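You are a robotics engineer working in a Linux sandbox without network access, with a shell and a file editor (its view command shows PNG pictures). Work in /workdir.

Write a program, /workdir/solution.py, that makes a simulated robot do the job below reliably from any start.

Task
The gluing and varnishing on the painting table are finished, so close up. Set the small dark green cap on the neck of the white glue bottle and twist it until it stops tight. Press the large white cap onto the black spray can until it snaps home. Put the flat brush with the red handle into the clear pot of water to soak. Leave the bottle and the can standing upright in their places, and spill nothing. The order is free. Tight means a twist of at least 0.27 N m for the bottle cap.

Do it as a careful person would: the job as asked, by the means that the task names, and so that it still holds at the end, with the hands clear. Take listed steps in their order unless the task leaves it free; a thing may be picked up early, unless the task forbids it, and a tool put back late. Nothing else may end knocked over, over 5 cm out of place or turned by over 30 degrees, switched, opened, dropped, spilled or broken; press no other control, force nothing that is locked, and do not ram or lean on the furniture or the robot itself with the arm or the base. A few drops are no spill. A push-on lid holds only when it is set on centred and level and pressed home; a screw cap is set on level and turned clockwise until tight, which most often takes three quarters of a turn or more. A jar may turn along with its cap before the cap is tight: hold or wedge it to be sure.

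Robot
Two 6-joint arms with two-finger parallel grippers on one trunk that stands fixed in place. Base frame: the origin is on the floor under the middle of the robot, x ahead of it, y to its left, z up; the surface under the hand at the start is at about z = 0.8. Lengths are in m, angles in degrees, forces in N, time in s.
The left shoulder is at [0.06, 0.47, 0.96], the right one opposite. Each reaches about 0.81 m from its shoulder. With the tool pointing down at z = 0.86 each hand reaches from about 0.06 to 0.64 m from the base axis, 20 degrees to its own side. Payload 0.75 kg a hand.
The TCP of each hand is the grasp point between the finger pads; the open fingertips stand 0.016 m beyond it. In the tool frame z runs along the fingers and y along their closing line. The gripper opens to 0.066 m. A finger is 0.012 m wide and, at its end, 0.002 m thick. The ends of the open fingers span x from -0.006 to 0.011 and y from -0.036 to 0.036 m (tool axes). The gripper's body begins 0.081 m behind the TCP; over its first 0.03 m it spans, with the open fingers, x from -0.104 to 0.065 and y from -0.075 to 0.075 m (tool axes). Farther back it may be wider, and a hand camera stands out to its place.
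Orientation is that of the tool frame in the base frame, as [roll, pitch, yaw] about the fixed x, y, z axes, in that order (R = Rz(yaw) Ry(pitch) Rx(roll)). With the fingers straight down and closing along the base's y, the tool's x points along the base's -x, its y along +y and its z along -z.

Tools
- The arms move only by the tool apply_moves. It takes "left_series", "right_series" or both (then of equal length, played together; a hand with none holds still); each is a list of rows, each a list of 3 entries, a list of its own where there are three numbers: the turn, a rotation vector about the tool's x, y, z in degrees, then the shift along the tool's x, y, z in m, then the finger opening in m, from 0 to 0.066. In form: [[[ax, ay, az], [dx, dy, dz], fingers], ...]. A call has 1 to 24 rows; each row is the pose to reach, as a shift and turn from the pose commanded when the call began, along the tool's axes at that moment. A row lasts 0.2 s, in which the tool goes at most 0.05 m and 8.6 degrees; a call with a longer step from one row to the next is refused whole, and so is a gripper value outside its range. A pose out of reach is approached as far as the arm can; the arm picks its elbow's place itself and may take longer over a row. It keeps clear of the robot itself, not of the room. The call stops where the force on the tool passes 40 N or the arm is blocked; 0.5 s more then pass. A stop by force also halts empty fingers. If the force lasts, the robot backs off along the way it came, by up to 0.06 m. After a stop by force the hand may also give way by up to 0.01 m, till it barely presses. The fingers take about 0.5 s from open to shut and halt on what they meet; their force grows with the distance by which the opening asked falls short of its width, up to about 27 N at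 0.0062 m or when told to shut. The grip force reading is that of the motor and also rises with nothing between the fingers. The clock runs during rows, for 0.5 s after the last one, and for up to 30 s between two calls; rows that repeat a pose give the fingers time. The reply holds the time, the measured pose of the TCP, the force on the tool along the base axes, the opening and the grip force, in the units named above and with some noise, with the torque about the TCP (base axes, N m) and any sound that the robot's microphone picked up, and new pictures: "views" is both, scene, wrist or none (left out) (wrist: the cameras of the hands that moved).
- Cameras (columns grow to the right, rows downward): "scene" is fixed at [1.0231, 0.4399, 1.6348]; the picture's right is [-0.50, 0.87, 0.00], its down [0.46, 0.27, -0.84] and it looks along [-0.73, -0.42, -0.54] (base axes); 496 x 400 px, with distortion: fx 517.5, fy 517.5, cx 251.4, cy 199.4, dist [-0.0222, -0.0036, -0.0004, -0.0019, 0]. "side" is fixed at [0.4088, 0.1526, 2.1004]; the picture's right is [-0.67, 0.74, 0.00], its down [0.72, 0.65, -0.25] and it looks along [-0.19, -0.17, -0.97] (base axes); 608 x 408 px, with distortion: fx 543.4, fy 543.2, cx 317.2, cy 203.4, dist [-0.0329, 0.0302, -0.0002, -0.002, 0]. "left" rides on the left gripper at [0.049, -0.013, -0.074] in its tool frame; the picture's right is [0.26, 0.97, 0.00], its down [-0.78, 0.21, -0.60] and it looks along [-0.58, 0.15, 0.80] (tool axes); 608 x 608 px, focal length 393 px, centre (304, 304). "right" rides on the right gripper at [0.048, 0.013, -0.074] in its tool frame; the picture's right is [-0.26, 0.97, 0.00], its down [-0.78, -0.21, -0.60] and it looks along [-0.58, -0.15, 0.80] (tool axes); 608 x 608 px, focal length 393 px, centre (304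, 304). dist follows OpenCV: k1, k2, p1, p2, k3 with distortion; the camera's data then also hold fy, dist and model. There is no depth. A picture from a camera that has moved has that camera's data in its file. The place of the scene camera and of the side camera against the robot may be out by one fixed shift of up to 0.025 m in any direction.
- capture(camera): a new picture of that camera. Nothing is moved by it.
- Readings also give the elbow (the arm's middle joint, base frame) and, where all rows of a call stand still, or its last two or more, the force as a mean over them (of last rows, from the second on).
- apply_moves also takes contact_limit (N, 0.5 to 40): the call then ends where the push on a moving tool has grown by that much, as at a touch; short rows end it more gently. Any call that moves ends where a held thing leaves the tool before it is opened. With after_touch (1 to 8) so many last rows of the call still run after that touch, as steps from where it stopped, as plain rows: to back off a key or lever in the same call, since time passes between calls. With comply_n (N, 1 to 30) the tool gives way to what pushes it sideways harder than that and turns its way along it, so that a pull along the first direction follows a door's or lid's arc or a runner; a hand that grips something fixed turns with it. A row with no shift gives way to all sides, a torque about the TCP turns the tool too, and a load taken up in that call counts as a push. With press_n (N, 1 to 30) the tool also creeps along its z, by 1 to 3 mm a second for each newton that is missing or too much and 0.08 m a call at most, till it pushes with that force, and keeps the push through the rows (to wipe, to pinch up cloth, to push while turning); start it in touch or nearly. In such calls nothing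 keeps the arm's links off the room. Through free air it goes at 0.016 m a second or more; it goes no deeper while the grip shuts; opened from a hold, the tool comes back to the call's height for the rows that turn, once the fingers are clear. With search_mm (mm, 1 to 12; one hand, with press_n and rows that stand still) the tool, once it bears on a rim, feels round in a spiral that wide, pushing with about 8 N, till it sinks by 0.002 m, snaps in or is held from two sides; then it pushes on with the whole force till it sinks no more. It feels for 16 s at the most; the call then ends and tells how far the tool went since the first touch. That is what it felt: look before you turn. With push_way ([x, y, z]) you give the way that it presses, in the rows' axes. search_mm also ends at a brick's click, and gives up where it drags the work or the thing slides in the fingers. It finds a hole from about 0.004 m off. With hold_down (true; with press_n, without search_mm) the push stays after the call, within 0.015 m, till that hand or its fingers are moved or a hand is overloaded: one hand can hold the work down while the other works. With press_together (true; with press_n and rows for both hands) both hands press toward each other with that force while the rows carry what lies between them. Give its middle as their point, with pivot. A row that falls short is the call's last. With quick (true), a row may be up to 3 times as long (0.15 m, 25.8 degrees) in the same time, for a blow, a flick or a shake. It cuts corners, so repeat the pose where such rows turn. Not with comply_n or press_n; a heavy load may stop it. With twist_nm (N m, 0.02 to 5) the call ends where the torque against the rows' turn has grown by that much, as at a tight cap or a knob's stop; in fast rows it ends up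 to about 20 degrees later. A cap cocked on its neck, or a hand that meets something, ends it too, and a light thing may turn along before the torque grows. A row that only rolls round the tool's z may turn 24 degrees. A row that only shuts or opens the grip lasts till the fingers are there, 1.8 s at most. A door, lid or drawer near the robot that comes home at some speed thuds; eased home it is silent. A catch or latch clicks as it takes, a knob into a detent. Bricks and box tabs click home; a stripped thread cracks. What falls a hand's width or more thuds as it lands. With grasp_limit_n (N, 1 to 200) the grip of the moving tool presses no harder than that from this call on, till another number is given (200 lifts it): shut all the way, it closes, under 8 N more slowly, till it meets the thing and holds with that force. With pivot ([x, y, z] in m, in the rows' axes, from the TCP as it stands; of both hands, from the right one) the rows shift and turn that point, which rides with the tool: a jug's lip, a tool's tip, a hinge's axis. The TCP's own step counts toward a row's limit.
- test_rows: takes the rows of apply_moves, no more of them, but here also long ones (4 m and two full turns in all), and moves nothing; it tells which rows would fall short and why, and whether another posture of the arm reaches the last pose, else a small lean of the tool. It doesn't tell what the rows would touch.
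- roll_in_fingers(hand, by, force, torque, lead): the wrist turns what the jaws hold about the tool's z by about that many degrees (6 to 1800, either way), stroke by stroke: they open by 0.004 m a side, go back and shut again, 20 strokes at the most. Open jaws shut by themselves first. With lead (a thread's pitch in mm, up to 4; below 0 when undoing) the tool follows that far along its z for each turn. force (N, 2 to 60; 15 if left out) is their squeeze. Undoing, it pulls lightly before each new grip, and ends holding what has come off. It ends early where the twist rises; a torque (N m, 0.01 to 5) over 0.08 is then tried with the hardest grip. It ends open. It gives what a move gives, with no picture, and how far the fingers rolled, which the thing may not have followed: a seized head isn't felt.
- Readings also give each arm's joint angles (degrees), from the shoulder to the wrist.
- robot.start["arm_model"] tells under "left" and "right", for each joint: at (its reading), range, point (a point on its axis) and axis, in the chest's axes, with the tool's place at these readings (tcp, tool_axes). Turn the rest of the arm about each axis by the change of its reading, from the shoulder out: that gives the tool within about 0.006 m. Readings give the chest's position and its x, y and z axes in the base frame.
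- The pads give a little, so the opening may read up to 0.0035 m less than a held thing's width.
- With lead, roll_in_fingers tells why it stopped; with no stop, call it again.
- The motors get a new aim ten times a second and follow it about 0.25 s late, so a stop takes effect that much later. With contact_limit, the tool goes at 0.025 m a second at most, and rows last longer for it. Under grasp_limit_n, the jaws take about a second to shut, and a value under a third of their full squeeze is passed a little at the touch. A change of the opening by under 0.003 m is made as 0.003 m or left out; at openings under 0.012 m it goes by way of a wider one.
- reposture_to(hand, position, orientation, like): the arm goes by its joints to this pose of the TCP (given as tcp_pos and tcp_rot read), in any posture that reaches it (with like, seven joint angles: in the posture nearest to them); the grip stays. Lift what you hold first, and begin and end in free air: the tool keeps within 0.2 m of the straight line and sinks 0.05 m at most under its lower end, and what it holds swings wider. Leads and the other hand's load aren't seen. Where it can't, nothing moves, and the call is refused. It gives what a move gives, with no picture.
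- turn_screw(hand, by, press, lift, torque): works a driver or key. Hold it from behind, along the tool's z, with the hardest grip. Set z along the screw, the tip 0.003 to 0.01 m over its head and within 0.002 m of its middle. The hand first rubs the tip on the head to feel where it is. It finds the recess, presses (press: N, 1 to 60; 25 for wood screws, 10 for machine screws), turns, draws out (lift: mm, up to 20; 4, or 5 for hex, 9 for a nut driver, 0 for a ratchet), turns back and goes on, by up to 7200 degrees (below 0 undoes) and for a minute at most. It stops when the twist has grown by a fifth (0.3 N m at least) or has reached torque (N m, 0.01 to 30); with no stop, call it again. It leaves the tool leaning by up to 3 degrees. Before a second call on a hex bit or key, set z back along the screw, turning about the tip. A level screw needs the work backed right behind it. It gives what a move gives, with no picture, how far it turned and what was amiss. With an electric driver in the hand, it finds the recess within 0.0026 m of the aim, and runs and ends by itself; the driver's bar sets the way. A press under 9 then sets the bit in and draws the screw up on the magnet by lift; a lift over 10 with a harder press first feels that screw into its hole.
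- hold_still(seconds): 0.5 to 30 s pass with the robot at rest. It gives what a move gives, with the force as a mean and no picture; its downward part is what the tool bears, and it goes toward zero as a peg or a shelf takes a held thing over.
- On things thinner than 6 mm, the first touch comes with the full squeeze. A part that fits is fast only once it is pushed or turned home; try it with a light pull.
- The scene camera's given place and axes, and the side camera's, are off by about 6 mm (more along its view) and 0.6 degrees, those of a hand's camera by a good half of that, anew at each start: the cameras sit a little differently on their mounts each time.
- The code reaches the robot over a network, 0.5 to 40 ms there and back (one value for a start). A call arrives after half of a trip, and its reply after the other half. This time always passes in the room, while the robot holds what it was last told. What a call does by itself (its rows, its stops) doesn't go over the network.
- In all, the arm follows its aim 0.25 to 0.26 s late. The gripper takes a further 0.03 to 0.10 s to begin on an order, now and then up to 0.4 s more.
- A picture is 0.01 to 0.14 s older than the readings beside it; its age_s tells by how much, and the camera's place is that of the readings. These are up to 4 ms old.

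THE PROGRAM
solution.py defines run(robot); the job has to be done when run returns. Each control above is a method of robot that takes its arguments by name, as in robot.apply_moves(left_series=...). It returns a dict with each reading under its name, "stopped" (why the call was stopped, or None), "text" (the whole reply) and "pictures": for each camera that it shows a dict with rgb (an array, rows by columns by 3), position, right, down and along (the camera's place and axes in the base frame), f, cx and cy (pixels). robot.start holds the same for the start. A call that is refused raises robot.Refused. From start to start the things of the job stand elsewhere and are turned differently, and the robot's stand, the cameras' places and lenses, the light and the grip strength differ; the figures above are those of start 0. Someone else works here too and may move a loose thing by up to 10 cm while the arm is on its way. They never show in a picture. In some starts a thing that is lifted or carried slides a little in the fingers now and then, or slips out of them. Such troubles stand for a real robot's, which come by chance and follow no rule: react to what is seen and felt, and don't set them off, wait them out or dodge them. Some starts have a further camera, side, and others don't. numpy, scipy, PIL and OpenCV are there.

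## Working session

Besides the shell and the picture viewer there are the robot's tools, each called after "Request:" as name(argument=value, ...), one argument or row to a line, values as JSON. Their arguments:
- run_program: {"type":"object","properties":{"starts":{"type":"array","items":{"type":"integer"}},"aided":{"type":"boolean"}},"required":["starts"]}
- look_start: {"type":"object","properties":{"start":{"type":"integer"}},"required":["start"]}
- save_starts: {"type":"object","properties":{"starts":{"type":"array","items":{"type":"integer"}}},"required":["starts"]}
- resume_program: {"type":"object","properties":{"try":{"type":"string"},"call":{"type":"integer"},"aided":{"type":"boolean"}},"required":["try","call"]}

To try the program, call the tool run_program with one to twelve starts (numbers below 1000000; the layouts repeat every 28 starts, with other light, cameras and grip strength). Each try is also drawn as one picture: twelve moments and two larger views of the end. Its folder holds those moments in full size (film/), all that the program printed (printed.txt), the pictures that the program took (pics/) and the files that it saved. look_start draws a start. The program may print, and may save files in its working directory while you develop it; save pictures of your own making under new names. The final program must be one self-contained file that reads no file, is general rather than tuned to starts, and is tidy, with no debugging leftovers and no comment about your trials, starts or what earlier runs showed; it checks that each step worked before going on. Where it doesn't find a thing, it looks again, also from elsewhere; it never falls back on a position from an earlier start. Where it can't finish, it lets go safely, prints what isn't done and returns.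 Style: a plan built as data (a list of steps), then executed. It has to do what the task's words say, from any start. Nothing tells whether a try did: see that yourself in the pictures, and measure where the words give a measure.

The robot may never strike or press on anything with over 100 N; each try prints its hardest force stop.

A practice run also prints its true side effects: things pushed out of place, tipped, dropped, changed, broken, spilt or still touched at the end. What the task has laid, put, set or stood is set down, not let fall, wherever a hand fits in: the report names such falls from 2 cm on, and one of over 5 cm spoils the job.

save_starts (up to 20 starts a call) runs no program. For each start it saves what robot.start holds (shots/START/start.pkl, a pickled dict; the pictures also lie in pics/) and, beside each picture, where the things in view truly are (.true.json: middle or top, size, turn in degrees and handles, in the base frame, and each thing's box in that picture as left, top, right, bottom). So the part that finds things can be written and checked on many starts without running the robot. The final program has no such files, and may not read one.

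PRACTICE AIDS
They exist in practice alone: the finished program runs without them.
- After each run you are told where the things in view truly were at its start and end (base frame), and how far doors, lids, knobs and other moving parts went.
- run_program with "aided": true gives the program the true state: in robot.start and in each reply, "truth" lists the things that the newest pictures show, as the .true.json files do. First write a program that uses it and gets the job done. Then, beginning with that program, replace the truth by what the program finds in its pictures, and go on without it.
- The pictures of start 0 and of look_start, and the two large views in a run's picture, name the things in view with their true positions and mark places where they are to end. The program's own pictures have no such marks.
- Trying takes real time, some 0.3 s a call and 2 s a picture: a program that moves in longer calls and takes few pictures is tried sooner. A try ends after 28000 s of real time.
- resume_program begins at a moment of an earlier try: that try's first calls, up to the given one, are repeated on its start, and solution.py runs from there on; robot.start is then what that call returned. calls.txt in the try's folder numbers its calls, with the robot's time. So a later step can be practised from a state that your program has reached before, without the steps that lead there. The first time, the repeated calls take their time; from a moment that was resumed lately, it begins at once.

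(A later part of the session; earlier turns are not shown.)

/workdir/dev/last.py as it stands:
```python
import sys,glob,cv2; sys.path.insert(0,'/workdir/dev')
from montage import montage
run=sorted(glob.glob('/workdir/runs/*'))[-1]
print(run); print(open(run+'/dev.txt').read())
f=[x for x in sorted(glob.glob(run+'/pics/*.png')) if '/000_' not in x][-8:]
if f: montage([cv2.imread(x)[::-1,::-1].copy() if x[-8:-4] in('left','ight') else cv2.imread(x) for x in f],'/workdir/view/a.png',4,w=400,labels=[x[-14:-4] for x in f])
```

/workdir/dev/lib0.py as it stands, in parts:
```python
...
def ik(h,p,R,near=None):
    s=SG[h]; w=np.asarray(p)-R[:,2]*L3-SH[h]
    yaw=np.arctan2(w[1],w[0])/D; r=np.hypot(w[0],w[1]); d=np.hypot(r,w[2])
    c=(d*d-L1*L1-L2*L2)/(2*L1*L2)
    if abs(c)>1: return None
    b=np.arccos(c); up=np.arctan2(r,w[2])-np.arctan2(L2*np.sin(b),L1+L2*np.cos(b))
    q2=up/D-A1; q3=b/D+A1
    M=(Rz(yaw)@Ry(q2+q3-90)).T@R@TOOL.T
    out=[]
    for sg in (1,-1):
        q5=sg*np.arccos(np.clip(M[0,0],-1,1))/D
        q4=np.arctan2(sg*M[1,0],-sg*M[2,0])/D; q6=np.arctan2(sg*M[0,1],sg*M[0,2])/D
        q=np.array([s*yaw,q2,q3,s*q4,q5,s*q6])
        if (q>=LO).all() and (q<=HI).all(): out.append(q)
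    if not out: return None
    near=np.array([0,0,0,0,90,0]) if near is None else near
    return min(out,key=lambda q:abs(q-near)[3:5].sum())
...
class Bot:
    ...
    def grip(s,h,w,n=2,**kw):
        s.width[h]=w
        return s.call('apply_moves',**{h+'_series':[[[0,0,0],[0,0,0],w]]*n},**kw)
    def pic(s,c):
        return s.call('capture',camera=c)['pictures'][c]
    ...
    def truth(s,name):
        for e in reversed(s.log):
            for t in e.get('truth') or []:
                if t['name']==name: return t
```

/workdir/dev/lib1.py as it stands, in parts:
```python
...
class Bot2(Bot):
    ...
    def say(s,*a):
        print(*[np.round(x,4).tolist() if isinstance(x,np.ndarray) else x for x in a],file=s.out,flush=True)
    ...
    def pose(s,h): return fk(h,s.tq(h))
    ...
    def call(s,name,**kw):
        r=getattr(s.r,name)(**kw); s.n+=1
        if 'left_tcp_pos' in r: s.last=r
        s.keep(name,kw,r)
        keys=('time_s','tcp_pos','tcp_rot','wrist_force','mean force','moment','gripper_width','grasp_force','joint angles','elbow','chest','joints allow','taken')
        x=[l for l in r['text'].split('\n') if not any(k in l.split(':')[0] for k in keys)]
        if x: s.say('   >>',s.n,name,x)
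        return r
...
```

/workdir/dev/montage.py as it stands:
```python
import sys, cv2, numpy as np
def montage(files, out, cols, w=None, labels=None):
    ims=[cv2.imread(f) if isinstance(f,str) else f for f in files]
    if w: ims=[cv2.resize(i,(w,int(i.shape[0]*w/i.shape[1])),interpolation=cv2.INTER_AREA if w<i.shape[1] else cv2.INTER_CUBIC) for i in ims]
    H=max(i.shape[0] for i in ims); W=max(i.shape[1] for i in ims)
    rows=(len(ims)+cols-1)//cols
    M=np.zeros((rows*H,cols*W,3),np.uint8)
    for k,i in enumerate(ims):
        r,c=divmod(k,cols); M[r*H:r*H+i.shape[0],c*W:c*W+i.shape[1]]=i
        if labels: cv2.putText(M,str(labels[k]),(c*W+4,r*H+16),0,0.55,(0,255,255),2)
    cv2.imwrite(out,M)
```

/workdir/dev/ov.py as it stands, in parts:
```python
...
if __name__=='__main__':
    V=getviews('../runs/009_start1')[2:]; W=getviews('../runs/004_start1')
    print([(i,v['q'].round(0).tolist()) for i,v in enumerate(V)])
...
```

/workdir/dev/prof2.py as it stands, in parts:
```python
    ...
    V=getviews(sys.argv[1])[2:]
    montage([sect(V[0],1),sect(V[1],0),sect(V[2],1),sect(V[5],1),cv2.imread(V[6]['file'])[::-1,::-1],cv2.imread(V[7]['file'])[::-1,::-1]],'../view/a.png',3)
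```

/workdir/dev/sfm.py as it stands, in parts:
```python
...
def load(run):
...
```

View /workdir/view/a.png

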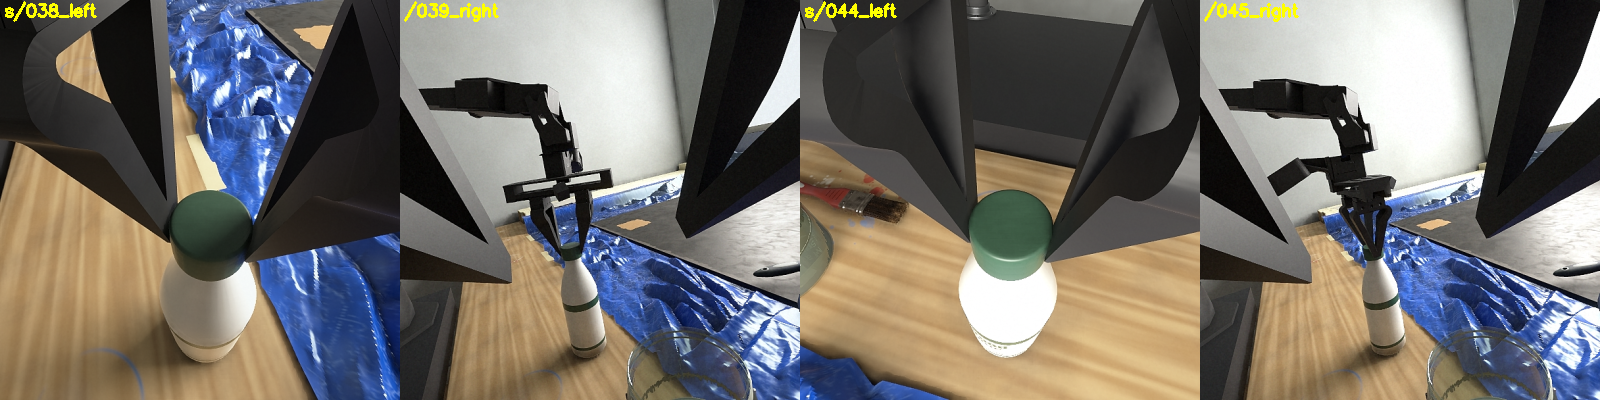

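```bash
cd /workdir; sed -i 's/if (q>=LO).all() and (q<=HI).all()/if (q>=LO-3).all() and (q<=HI+3).all()/' dev/lib0.py; tail -5 runs/010_start1/calls.txt; cat >> dev/lib1.py <<'E'
    def brief(s,h,tag=''):
        l=s.last; c=s.truth('bottle cap'); g=s.truth('glue bottle')
        s.say(s.n,tag,'z %.4f'%s.pose(h)[0][2],'q6',l[h+'_joint angles'][-1],'Fz',l[h+'_wrist_force'][2],'Mz',l[h+'_moment'][2],'w',l[h+'_gripper_width'],'| cap',c['centre'],c['yaw'],c['tilt'],'bot',g['centre'][:2],g['yaw'],g['tilt'],'rel',(c['yaw']-g['yaw'])%360)
E
cat > solution.py <<'E'
import sys; sys.path.insert(0,'/workdir/dev')
from lib1 import *
def run(robot):
    b=Bot2(robot,1); h='left'; b.width[h]=0
    b.grip(h,.045,3); b.brief(h,'open')
    b.call('apply_moves',left_series=[[[0,0,-20*i],[0,0,0],.045] for i in range(1,16)]); b.brief(h,'back')
    p,R=b.pose(h); c=np.array(b.truth('bottle cap')['centre']); b.say(p,c)
    b.grip(h,0,4); b.brief(h,'shut')
    b.say('CALL',b.n)
    for k in range(10):
        b.call('apply_moves',left_series=[[[0,0,6*i],[0,0,0],0] for i in range(1,6)],press_n=25); b.brief(h,'turn')
    b.pic('right')
E
```

```text
34 39.9 s apply_moves
35 42.0 s apply_moves
36 42.0 s capture
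37 42.0 s capture
38 66.3 s roll_in_fingers
```

Request:
resume_program(
  try="runs/010_start1",
  call=35,
  aided=true,
)

```text
start 1: the program ran to its end; ended at 65 s after 14 calls; force stops 0; side effects: glue is still touched; glue/cap is still touched; picture: runs/011_start1/film.png
truly, at the start (base frame, m): glue bottle middle [0.396, 0.223, 0.878], turned 85.0 degrees; spray can middle [0.415, -0.164, 0.905], turned -87.0 degrees; small brush middle [0.321, -0.005, 0.805], turned 90.0 degrees; brush pot middle [0.404, 0.009, 0.86], turned -3.0 degrees; spray nozzle middle [0.415, -0.164, 1.022], slid to -0.0 (shut 0.0, open 0.003); bottle cap middle [0.29, 0.18, 0.809], turned -90.0 degrees; spray can cap middle [0.31, -0.26, 0.827], turned -90.0 degrees
truly, at the end (base frame, m): glue bottle middle [0.397, 0.22, 0.878], turned -170.0 degrees; spray can middle [0.415, -0.164, 0.905], turned -87.0 degrees; small brush middle [0.321, -0.005, 0.805], turned 90.0 degrees; brush pot middle [0.404, 0.009, 0.86], turned -3.0 degrees; bottle cap middle [0.397, 0.22, 0.954], turned -99.0 degrees; spray nozzle middle [0.415, -0.164, 1.022], slid to -0.0 (shut 0.0, open 0.003); spray can cap middle [0.31, -0.26, 0.827], turned -90.0 degrees
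truly, parts that move: spray nozzle slides from 0 (shut) to 3 (open) mm: -0 at the start, -0 to -0 on the way, -0 at the end
```

```bash
cd /workdir; python3 dev/last.py | grep -v trim
```

```text
/workdir/runs/011_start1
1 open z 0.9674 q6 -142.9 Fz -1.5 Mz 0.01 w 0.0455 | cap [0.395, 0.227, 0.954] -170.0 0 bot [0.395, 0.227] 77.0 0 rel 113.0
2 back z 0.9571 q6 155.9 Fz 1.5 Mz 0.02 w 0.0455 | cap [0.395, 0.227, 0.954] -170.0 0 bot [0.395, 0.227] 77.0 0 rel 113.0
[0.3936, 0.2275, 0.9571] [0.395, 0.227, 0.954]
3 shut z 0.9570 q6 156.5 Fz -0.5 Mz 0.03 w 0.028 | cap [0.395, 0.228, 0.954] -170.0 0 bot [0.395, 0.228] 77.0 0 rel 113.0
CALL 3
4 turn z 0.9545 q6 127.3 Fz 25.4 Mz 0.08 w 0.028 | cap [0.399, 0.225, 0.955] 164.0 2 bot [0.397, 0.227] 75.0 2 rel 89.0
5 turn z 0.9506 q6 97.1 Fz 33.2 Mz 0.17 w 0.0265 | cap [0.403, 0.227, 0.954] 136.0 0 bot [0.403, 0.227] 58.0 0 rel 78.0
6 turn z 0.9500 q6 68.0 Fz 33.3 Mz 0.27 w 0.0265 | cap [0.404, 0.223, 0.954] 107.0 0 bot [0.404, 0.223] 32.0 0 rel 75.0
7 turn z 0.9499 q6 37.8 Fz 29.5 Mz 0.24 w 0.0265 | cap [0.404, 0.221, 0.954] 77.0 0 bot [0.404, 0.221] 2.0 0 rel 75.0
8 turn z 0.9496 q6 7.6 Fz 33.6 Mz 0.23 w 0.0265 | cap [0.404, 0.22, 0.954] 47.0 0 bot [0.404, 0.22] -27.0 0 rel 74.0
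9 turn z 0.9494 q6 -21.8 Fz 34.0 Mz 0.25 w 0.0262 | cap [0.404, 0.219, 0.954] 19.0 0 bot [0.404, 0.219] -55.0 0 rel 74.0
10 turn z 0.9493 q6 -51.9 Fz 33.3 Mz 0.3 w 0.0262 | cap [0.402, 0.217, 0.954] -10.0 0 bot [0.402, 0.217] -83.0 0 rel 73.0
11 turn z 0.9491 q6 -81.9 Fz 31.9 Mz 0.26 w 0.0265 | cap [0.4, 0.216, 0.954] -39.0 0 bot [0.4, 0.216] -112.0 0 rel 73.0
12 turn z 0.9490 q6 -111.9 Fz 34.8 Mz 0.32 w 0.0265 | cap [0.398, 0.217, 0.954] -69.0 0 bot [0.398, 0.217] -141.0 0 rel 72.0
13 turn z 0.9489 q6 -141.9 Fz 33.6 Mz 0.25 w 0.0265 | cap [0.397, 0.22, 0.954] -99.0 0 bot [0.397, 0.22] -170.0 0 rel 71.0
```

```bash
cd /workdir/dev; cat > fing.py <<'E'
from prof2 import *
ims=[]
for run,h in (('../runs/004_start1','left'),('../runs/004_start30','right')):
    V=[v for v in load(run)[0] if v['cam']==h]
    m=np.mean([cv2.imread(v['file']).astype(np.float32) for v in V],0)
    m=(255*(m/255)**.6).astype(np.uint8)[140:420,60:560]
    m=cv2.resize(m,None,fx=3,fy=3,interpolation=cv2.INTER_CUBIC)
    for x in range(60,560,20):
        cv2.putText(m,str(x),((x-60)*3-10,12),0,.4,(255,0,0))
        for y in range(140,420,20): cv2.circle(m,((x-60)*3+1,(y-140)*3+1),1,(0,0,255),-1)
    for y in range(140,420,20): cv2.putText(m,str(y),(0,(y-140)*3+5),0,.4,(255,0,0))
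    ims.append(m[:640])
cv2.imwrite('../view/a.png',np.vstack(ims))
E
python3 fing.py
```

```text
(no output)
```

View /workdir/view/a.png

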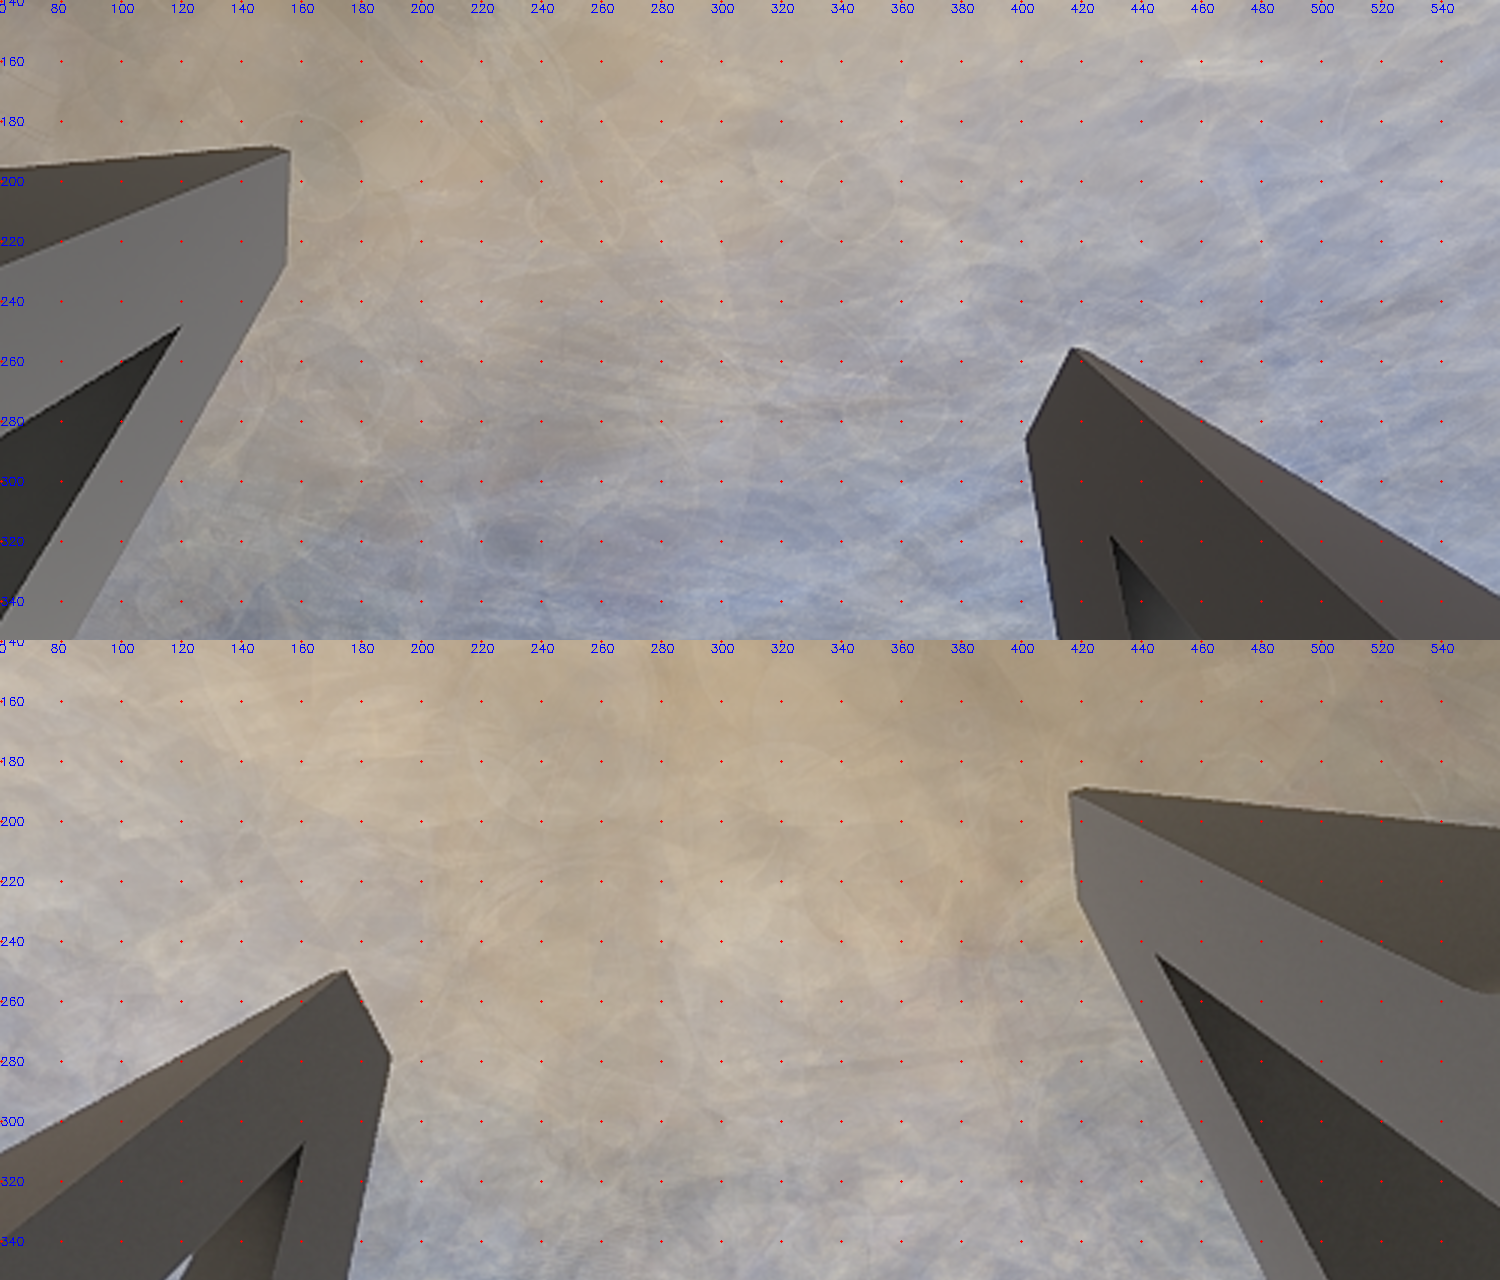

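```bash
cd /workdir; ls; ls dev runs; cat dev/lib0.py; cat dev/lib1.py
```

```text
dev
pics
runs
shots
solution.py
start0
view
dev:
__pycache__
an1.py
an2.py
an3.py
an4.py
cal0.py
fing.py
last.py
lib0.py
lib1.py
montage.py
ov.py
prof.py
prof2.py
sfm.py

runs:
003_start0
004_start1
004_start30
005_start1
006_start1
007_start1
007_start30
008_start1
009_start1
010_start1
011_start1
import numpy as np, pickle, os
from scipy.spatial.transform import Rotation as Rot
D=np.pi/180
def Rx(a): return Rot.from_rotvec([a*D,0,0]).as_matrix()
def Ry(a): return Rot.from_rotvec([0,a*D,0]).as_matrix()
def Rz(a): return Rot.from_rotvec([0,0,a*D]).as_matrix()
def rv(R): return Rot.from_matrix(R).as_rotvec()/D
def vr(v): return Rot.from_rotvec(np.asarray(v,float)*D).as_matrix()
def rpy(a): return Rot.from_euler('xyz',a,degrees=True).as_matrix()
DOWN=np.diag([-1.,1,-1])
TOOL=np.array([[0,0,1.],[0,1,0],[-1,0,0]])
SH={'left':np.array([.06,.47,.96]),'right':np.array([.06,-.47,.96])}
SG={'left':-1,'right':1}
L1=np.hypot(.3,.06); A1=np.arctan2(.06,.3)/D; L2=.3; L3=.1997
LO=np.array([-175,-104,2,-175,-105,-175.]); HI=np.array([175,70,178,175,126,175.])
def fk(h,q,full=False):
    s=SG[h]; R=Rz(s*q[0]); e=SH[h]+R@Ry(q[1]+A1)@[0,0,L1]
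    Rf=R@Ry(q[1]+q[2]-90); w=e+Rf[:,0]*L2
    Rt=Rf@Rx(s*q[3])@Ry(q[4])@Rx(s*q[5])@TOOL
    p=w+Rt[:,2]*L3
    return (p,Rt,e,w) if full else (p,Rt)
def ik(h,p,R,near=None):
    s=SG[h]; w=np.asarray(p)-R[:,2]*L3-SH[h]
    yaw=np.arctan2(w[1],w[0])/D; r=np.hypot(w[0],w[1]); d=np.hypot(r,w[2])
    c=(d*d-L1*L1-L2*L2)/(2*L1*L2)
    if abs(c)>1: return None
    b=np.arccos(c); up=np.arctan2(r,w[2])-np.arctan2(L2*np.sin(b),L1+L2*np.cos(b))
    q2=up/D-A1; q3=b/D+A1
    M=(Rz(yaw)@Ry(q2+q3-90)).T@R@TOOL.T
    out=[]
    for sg in (1,-1):
        q5=sg*np.arccos(np.clip(M[0,0],-1,1))/D
        q4=np.arctan2(sg*M[1,0],-sg*M[2,0])/D; q6=np.arctan2(sg*M[0,1],sg*M[0,2])/D
        q=np.array([s*yaw,q2,q3,s*q4,q5,s*q6])
        if (q>=LO-3).all() and (q<=HI+3).all(): out.append(q)
    if not out: return None
    near=np.array([0,0,0,0,90,0]) if near is None else near
    return min(out,key=lambda q:abs(q-near)[3:5].sum())
def aim(head,tilt=0,roll=0):
    """tool leaning by tilt toward heading head, then rolled about own z"""
    return Rz(head)@Ry(-tilt)@DOWN@Rz(roll)
class Bot:
    def __init__(s,robot):
        s.r=robot; s.last=robot.start; s.log=[]; s.n=0; s.width={h:robot.start[h+'_gripper_width'] for h in SH}
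        s.keep('start',{},robot.start)
    def keep(s,name,kw,r):
        e={k:v for k,v in r.items() if k not in('pictures','text')}
        e['pictures']={c:{k:v for k,v in p.items() if k!='rgb'} for c,p in r.get('pictures',{}).items()}
        e['call']=name; e['n']=s.n; e['kw']=kw; s.log.append(e)
        pickle.dump(s.log,open('log.pkl','wb'))
    def call(s,name,**kw):
        r=getattr(s.r,name)(**kw); s.n+=1
        if 'left_tcp_pos' in r: s.last=r
        s.keep(name,kw,r)
        if r['stopped']: print(s.n,name,'STOP',r['stopped'])
        return r
    def pose(s,h): return np.array(s.last[h+'_tcp_pos']),rpy(s.last[h+'_tcp_rot'])
    def q(s,h): return np.delete(s.last[h+'_joint angles'],2)
    def rows(s,h,p,R,step=.03,turn=7,width=None,n=None):
        p0,R0=s.pose(h); dp=R0.T@(np.asarray(p)-p0); dr=rv(R0.T@R)
        n=n or max(1,int(np.ceil(max(np.linalg.norm(dp)/step,np.linalg.norm(dr)/turn))))
        if width is not None: s.width[h]=width
        return [[(dr*i/n).tolist(),(dp*i/n).tolist(),s.width[h]] for i in range(1,n+1)]
    def move(s,h,p,R=None,step=.03,turn=7,width=None,fix=1,**kw):
        R=s.pose(h)[1] if R is None else R
        while True:
            rows=s.rows(h,p,R,step,turn,width)
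            r=s.call('apply_moves',**{h+'_series':rows[:24]},**kw)
            if len(rows)<=24 or r['stopped']: break
        for i in range(fix):
            if r['stopped']: break
            r=s.call('apply_moves',**{h+'_series':s.rows(h,p,R)},**kw)
        return r
    def grip(s,h,w,n=2,**kw):
        s.width[h]=w
        return s.call('apply_moves',**{h+'_series':[[[0,0,0],[0,0,0],w]]*n},**kw)
    def pic(s,c):
        return s.call('capture',camera=c)['pictures'][c]
    def show(s,h,tag=''):
        l=s.last
        print(s.n,tag,h,'t',l['time_s'],'p',l[h+'_tcp_pos'],'r',l[h+'_tcp_rot'],'F',l[h+'_wrist_force'],'M',l[h+'_moment'],'w',l[h+'_gripper_width'],'g',l[h+'_grasp_force'])
    def extra(s,r):
        keys=('time_s','tcp_pos','tcp_rot','wrist_force','moment','gripper_width','grasp_force','joint angles','elbow','chest','joints allow')
        print('   ',s.n,[l for l in r['text'].split('\n') if not any(k in l.split(':')[0] for k in keys)])
    def truth(s,name):
        for e in reversed(s.log):
            for t in e.get('truth') or []:
                if t['name']==name: return t
from lib0 import *
from an2 import grav
CAL={1:'/workdir/runs/004_start1/cal.pkl',30:'/workdir/runs/004_start30/cal.pkl'}
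class Bot2(Bot):
    def __init__(s,robot,start):
        s.out=open('dev.txt','w'); Bot.__init__(s,robot); Y,s.cam=pickle.load(open(CAL[start],'rb')); s.Y=dict(left=Y[0],right=Y[1])
    def say(s,*a):
        print(*[np.round(x,4).tolist() if isinstance(x,np.ndarray) else x for x in a],file=s.out,flush=True)
    def dq(s,h,q): y=s.Y[h]; return y[:6]+y[6:12]*(grav(h,q)-[0,4,3.7,0,0,0])
    def tq(s,h): q=ik(h,*Bot.pose(s,h),s.q(h)); return q+s.dq(h,q)
    def pose(s,h): return fk(h,s.tq(h))
    def rows(s,h,p,R,step=.03,turn=7,width=None,n=None):
        q=ik(h,p,R,s.q(h)); assert q is not None,(h,p)
        p,R=fk(h,q-s.dq(h,q)); p0,R0=Bot.pose(s,h); dp=R0.T@(np.asarray(p)-p0); dr=rv(R0.T@R)
        n=n or max(1,int(np.ceil(max(np.linalg.norm(dp)/step,np.linalg.norm(dr)/turn))))
        if width is not None: s.width[h]=width
        return [[(dr*i/n).tolist(),(dp*i/n).tolist(),s.width[h]] for i in range(1,n+1)]
    def call(s,name,**kw):
        r=getattr(s.r,name)(**kw); s.n+=1
        if 'left_tcp_pos' in r: s.last=r
        s.keep(name,kw,r)
        keys=('time_s','tcp_pos','tcp_rot','wrist_force','mean force','moment','gripper_width','grasp_force','joint angles','elbow','chest','joints allow','taken')
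        x=[l for l in r['text'].split('\n') if not any(k in l.split(':')[0] for k in keys)]
        if x: s.say('   >>',s.n,name,x)
        return r
    def show(s,h,tag=''):
        l=s.last; p,R=s.pose(h)
        s.say(s.n,tag,h[0],'t',l['time_s'],'p',p,'z',R[:,2].round(3),'q6',l[h+'_joint angles'][-1],'F',l[h+'_wrist_force'],'M',l[h+'_moment'],'w',l[h+'_gripper_width'],'g',l[h+'_grasp_force'])
    def tell(s,*names):
        for n in names:
            t=s.truth(n); s.say('      ',n,t['centre'],t.get('yaw'),t.get('tilt'),t.get('foot_top_z'),t.get('now',''))
    def fine(s,h,p,R,tol=.0007,n=6,gain=1.):
        for i in range(n):
            p0,R0=s.pose(h); e=np.asarray(p)-p0; er=rv(R@R0.T); s.say('     err',(e*1e3).round(1),er.round(1))
            if np.linalg.norm(e)<tol and np.linalg.norm(er)<.5: break
            s.call('apply_moves',**{h+'_series':s.rows(h,p0+e*gain,vr(er*gain)@R0)})
    def trim(s,h,p,off=(0,0,0),tol=.0005,n=6):
        for i in range(n):
            p0,R0=s.pose(h); e=np.asarray(p)-p0-R0@off; s.say('     trim',(e*1e3).round(1))
            if np.linalg.norm(e[:2])<tol: break
            arm=R0@(np.array(off)+[0,0,L3]); e[2]=0
            w=np.cross(arm,e)/(arm@arm); T=Rot.from_rotvec(w).as_matrix(); c=p0-R0[:,2]*L3
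            s.call('apply_moves',**{h+'_series':s.rows(h,c+T@(p0-c),T@R0)})
    def shift(s,h,d,step=.01,**kw):
        R=Bot.pose(s,h)[1]; d=R.T@np.array(d,float); n=max(1,int(np.ceil(np.linalg.norm(d)/step)))
        return s.call('apply_moves',**{h+'_series':[[[0,0,0],(d*i/n).tolist(),s.width[h]] for i in range(1,n+1)]},**kw)
    def brief(s,h,tag=''):
        l=s.last; c=s.truth('bottle cap'); g=s.truth('glue bottle')
        s.say(s.n,tag,'z %.4f'%s.pose(h)[0][2],'q6',l[h+'_joint angles'][-1],'Fz',l[h+'_wrist_force'][2],'Mz',l[h+'_moment'][2],'w',l[h+'_gripper_width'],'| cap',c['centre'],c['yaw'],c['tilt'],'bot',g['centre'][:2],g['yaw'],g['tilt'],'rel',(c['yaw']-g['yaw'])%360)
```

```bash
cd /workdir; cat dev/cal0.py; cat dev/last.py; cat dev/montage.py; cat solution.py; cat dev/fing.py
```

```text
from an2 import *
def features(v):
    im=cv2.imread(v['file']); g=cv2.cvtColor(im,cv2.COLOR_BGR2GRAY)
    k,d=cv2.SIFT_create(1500,contrastThreshold=0.015,enable_precise_upscale=True).detectAndCompute(g,None)
    v['uv']=np.array([x.pt for x in k]); v['d']=np.sqrt(d/d.sum(1,keepdims=True))
    c=cv2.blur(im,(11,11))[v['uv'][:,1].astype(int),v['uv'][:,0].astype(int)].astype(float)+1
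    v['wood']=(c[:,2]>1.15*c[:,0])&(c[:,2]>90)
def match(a,b):
    S=a['d']@b['d'].T; k=S.argmax(1); s=np.partition(S,-2,axis=1)[:,-2:]
    ok=(np.sqrt(np.maximum(2-2*s[:,1],0))<.75*np.sqrt(2-2*s[:,0]))&(S.argmax(0)[k]==np.arange(len(k)))
    ok&=np.linalg.norm(a['uv']-b['uv'][k],axis=1)>4
    ia=np.nonzero(ok)[0]; return ia,k[ia]
def prep(run):
    views,log=load(run); views=[v for v in views if v['cam'] in('left','right')]
    cam={}
    for h in SH:
        A=[];B=[]
        for v in views:
            if v['cam']==h:
                p=np.array(v['read'][h+'_tcp_pos']); R=rpy(v['read'][h+'_tcp_rot']); A.append(R.T@v['R']); B.append(R.T@(v['p']-p))
        cam[h]=(Rot.from_matrix(A).mean().as_matrix(),np.mean(B,0))
    for v in views:
        h=v['cam']; R=v['R']@cam[h][0].T; p=v['p']-R@cam[h][1]; v['q']=ik(h,p,R,np.delete(v['read'][h+'_joint angles'],2)); v['g']=grav(h,v['q'])
    return views,cam,log
SIG=np.r_[.7,.7,.7,2.5,2.5,2.5, .0,.15,.2,.5,.5,0, 3.5,3.5,3.5,.4,.4,.4]
def campose(v,cam,y):
    h=v['cam']; p,R=fk(h,v['q']+y[:6]+y[6:12]*(v['g']-[0,4,3.7,0,0,0]))
    return p+R@(cam[h][1]+y[12:15]*1e-3),R@vr(y[15:18])@cam[h][0]
def calibrate(views,cam,plane=True,c0=303.5):
    I,J,U,V,W=[],[],[],[],[]
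    for i,a in enumerate(views):
        for j,b in enumerate(views[:i]):
            if np.linalg.norm(a['p']-b['p'])<.02: continue
            ia,ib=match(a,b)
            if len(ia)<12: continue
            k=np.random.default_rng(0).permutation(len(ia))[:120]; ia,ib=ia[k],ib[k]
            I+=[i]*len(ia); J+=[j]*len(ia); U+=list(a['uv'][ia]); V+=list(b['uv'][ib]); W+=list(a['wood'][ia]&b['wood'][ib])
    I,J,W=map(np.array,(I,J,W)); U,V=[np.c_[(np.array(u)-c0)/392.6,np.ones(len(u))] for u in (U,V)]
    U,V=[u/np.linalg.norm(u,axis=1,keepdims=True) for u in(U,V)]
    def res(x):
        y=x[:36].reshape(2,18)*SIG
        P=[campose(v,cam,y[int(v['cam']=='right')]) for v in views]; p=np.array([a[0] for a in P]); R=np.array([a[1] for a in P])
        a=np.einsum('nij,nj->ni',R[I],U); b=np.einsum('nij,nj->ni',R[J],V); t=p[J]-p[I]; tn=t/np.linalg.norm(t,axis=1,keepdims=True)
        na,nb=np.cross(tn,a),np.cross(tn,b)
        e=(na*b).sum(1)/np.sqrt((na**2).sum(1)+(nb**2).sum(1))*392.6
        z=.8+x[36]*.003
        la=(z-p[I,2])/np.minimum(a[:,2],-.05); c=p[I]+a*la[:,None]-p[J]; c/=np.linalg.norm(c,axis=1,keepdims=True)
        f=(np.cross(c,b)*nb).sum(1)/np.linalg.norm(nb,axis=1)*392.6*.7
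        return np.r_[e,f[W]] if plane else e
    x=np.zeros(37)
    for sc in (16,8,4,2,1,.7,.5,.5,.5,.5):
        r=res(x); Jm=np.stack([(res(x+d*1e-3)-r)/1e-3 for d in np.eye(37)],1)
        w=1/(1+(r/sc)**2)**2/max(sc,1.5)**2
        H=Jm.T@(Jm*w[:,None])+np.eye(37); x=x-np.linalg.solve(H,Jm.T@(w*r)+x)
    r=res(x)
    return x[:36].reshape(2,18)*SIG,x[36]*3,(len(I),W.sum(),np.median(abs(r[:len(I)])),np.median(abs(r[len(I):])))
if __name__=='__main__':
  for run in sys.argv[1:]:
    views,cam,log=prep(run)
    for v in views: features(v)
    for pl in (False,True):
        t=time.time(); Y,z,st=calibrate(views,cam,pl); print(run,pl,z,st,time.time()-t); print(Y)
    pickle.dump((Y,cam),open(run+'/cal.pkl','wb'))
    rng=np.random.default_rng(0)
    for k in range(5):
        sub=[v for h in SH for v in rng.choice([v for v in views if v['cam']==h],6,replace=False)]
        Y2,z,st=calibrate(sub,cam); o=[]
        for i,(h,p) in enumerate((('left',[.34,.18,.82]),('right',[.36,-.26,.84]))):
            v=dict(cam=h,q=ik(h,p,aim(0))); v['g']=grav(h,v['q'])
            a,b=[fk(h,v['q']+y[:6]+y[6:12]*(v['g']-[0,4,3.7,0,0,0])) for y in (Y[i],Y2[i])]
            o+=[(b[0]-a[0])*1e3,rv(b[1]@a[1].T)]
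        print(*o,st[:2])
import sys,glob,cv2; sys.path.insert(0,'/workdir/dev')
from montage import montage
run=sorted(glob.glob('/workdir/runs/*'))[-1]
print(run); print(open(run+'/dev.txt').read())
f=[x for x in sorted(glob.glob(run+'/pics/*.png')) if '/000_' not in x][-8:]
if f: montage([cv2.imread(x)[::-1,::-1].copy() if x[-8:-4] in('left','ight') else cv2.imread(x) for x in f],'/workdir/view/a.png',4,w=400,labels=[x[-14:-4] for x in f])
import sys, cv2, numpy as np
def montage(files, out, cols, w=None, labels=None):
    ims=[cv2.imread(f) if isinstance(f,str) else f for f in files]
    if w: ims=[cv2.resize(i,(w,int(i.shape[0]*w/i.shape[1])),interpolation=cv2.INTER_AREA if w<i.shape[1] else cv2.INTER_CUBIC) for i in ims]
    H=max(i.shape[0] for i in ims); W=max(i.shape[1] for i in ims)
    rows=(len(ims)+cols-1)//cols
    M=np.zeros((rows*H,cols*W,3),np.uint8)
    for k,i in enumerate(ims):
        r,c=divmod(k,cols); M[r*H:r*H+i.shape[0],c*W:c*W+i.shape[1]]=i
        if labels: cv2.putText(M,str(labels[k]),(c*W+4,r*H+16),0,0.55,(0,255,255),2)
    cv2.imwrite(out,M)
import sys; sys.path.insert(0,'/workdir/dev')
from lib1 import *
def run(robot):
    b=Bot2(robot,1); h='left'; b.width[h]=0
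    b.grip(h,.045,3); b.brief(h,'open')
    b.call('apply_moves',left_series=[[[0,0,-20*i],[0,0,0],.045] for i in range(1,16)]); b.brief(h,'back')
    p,R=b.pose(h); c=np.array(b.truth('bottle cap')['centre']); b.say(p,c)
    b.grip(h,0,4); b.brief(h,'shut')
    b.say('CALL',b.n)
    for k in range(10):
        b.call('apply_moves',left_series=[[[0,0,6*i],[0,0,0],0] for i in range(1,6)],press_n=25); b.brief(h,'turn')
    b.pic('right')
from prof2 import *
ims=[]
for run,h in (('../runs/004_start1','left'),('../runs/004_start30','right')):
    V=[v for v in load(run)[0] if v['cam']==h]
    m=np.mean([cv2.imread(v['file']).astype(np.float32) for v in V],0)
    m=(255*(m/255)**.6).astype(np.uint8)[140:420,60:560]
    m=cv2.resize(m,None,fx=3,fy=3,interpolation=cv2.INTER_CUBIC)
    for x in range(60,560,20):
        cv2.putText(m,str(x),((x-60)*3-10,12),0,.4,(255,0,0))
        for y in range(140,420,20): cv2.circle(m,((x-60)*3+1,(y-140)*3+1),1,(0,0,255),-1)
    for y in range(140,420,20): cv2.putText(m,str(y),(0,(y-140)*3+5),0,.4,(255,0,0))
    ims.append(m[:640])
cv2.imwrite('../view/a.png',np.vstack(ims))
```

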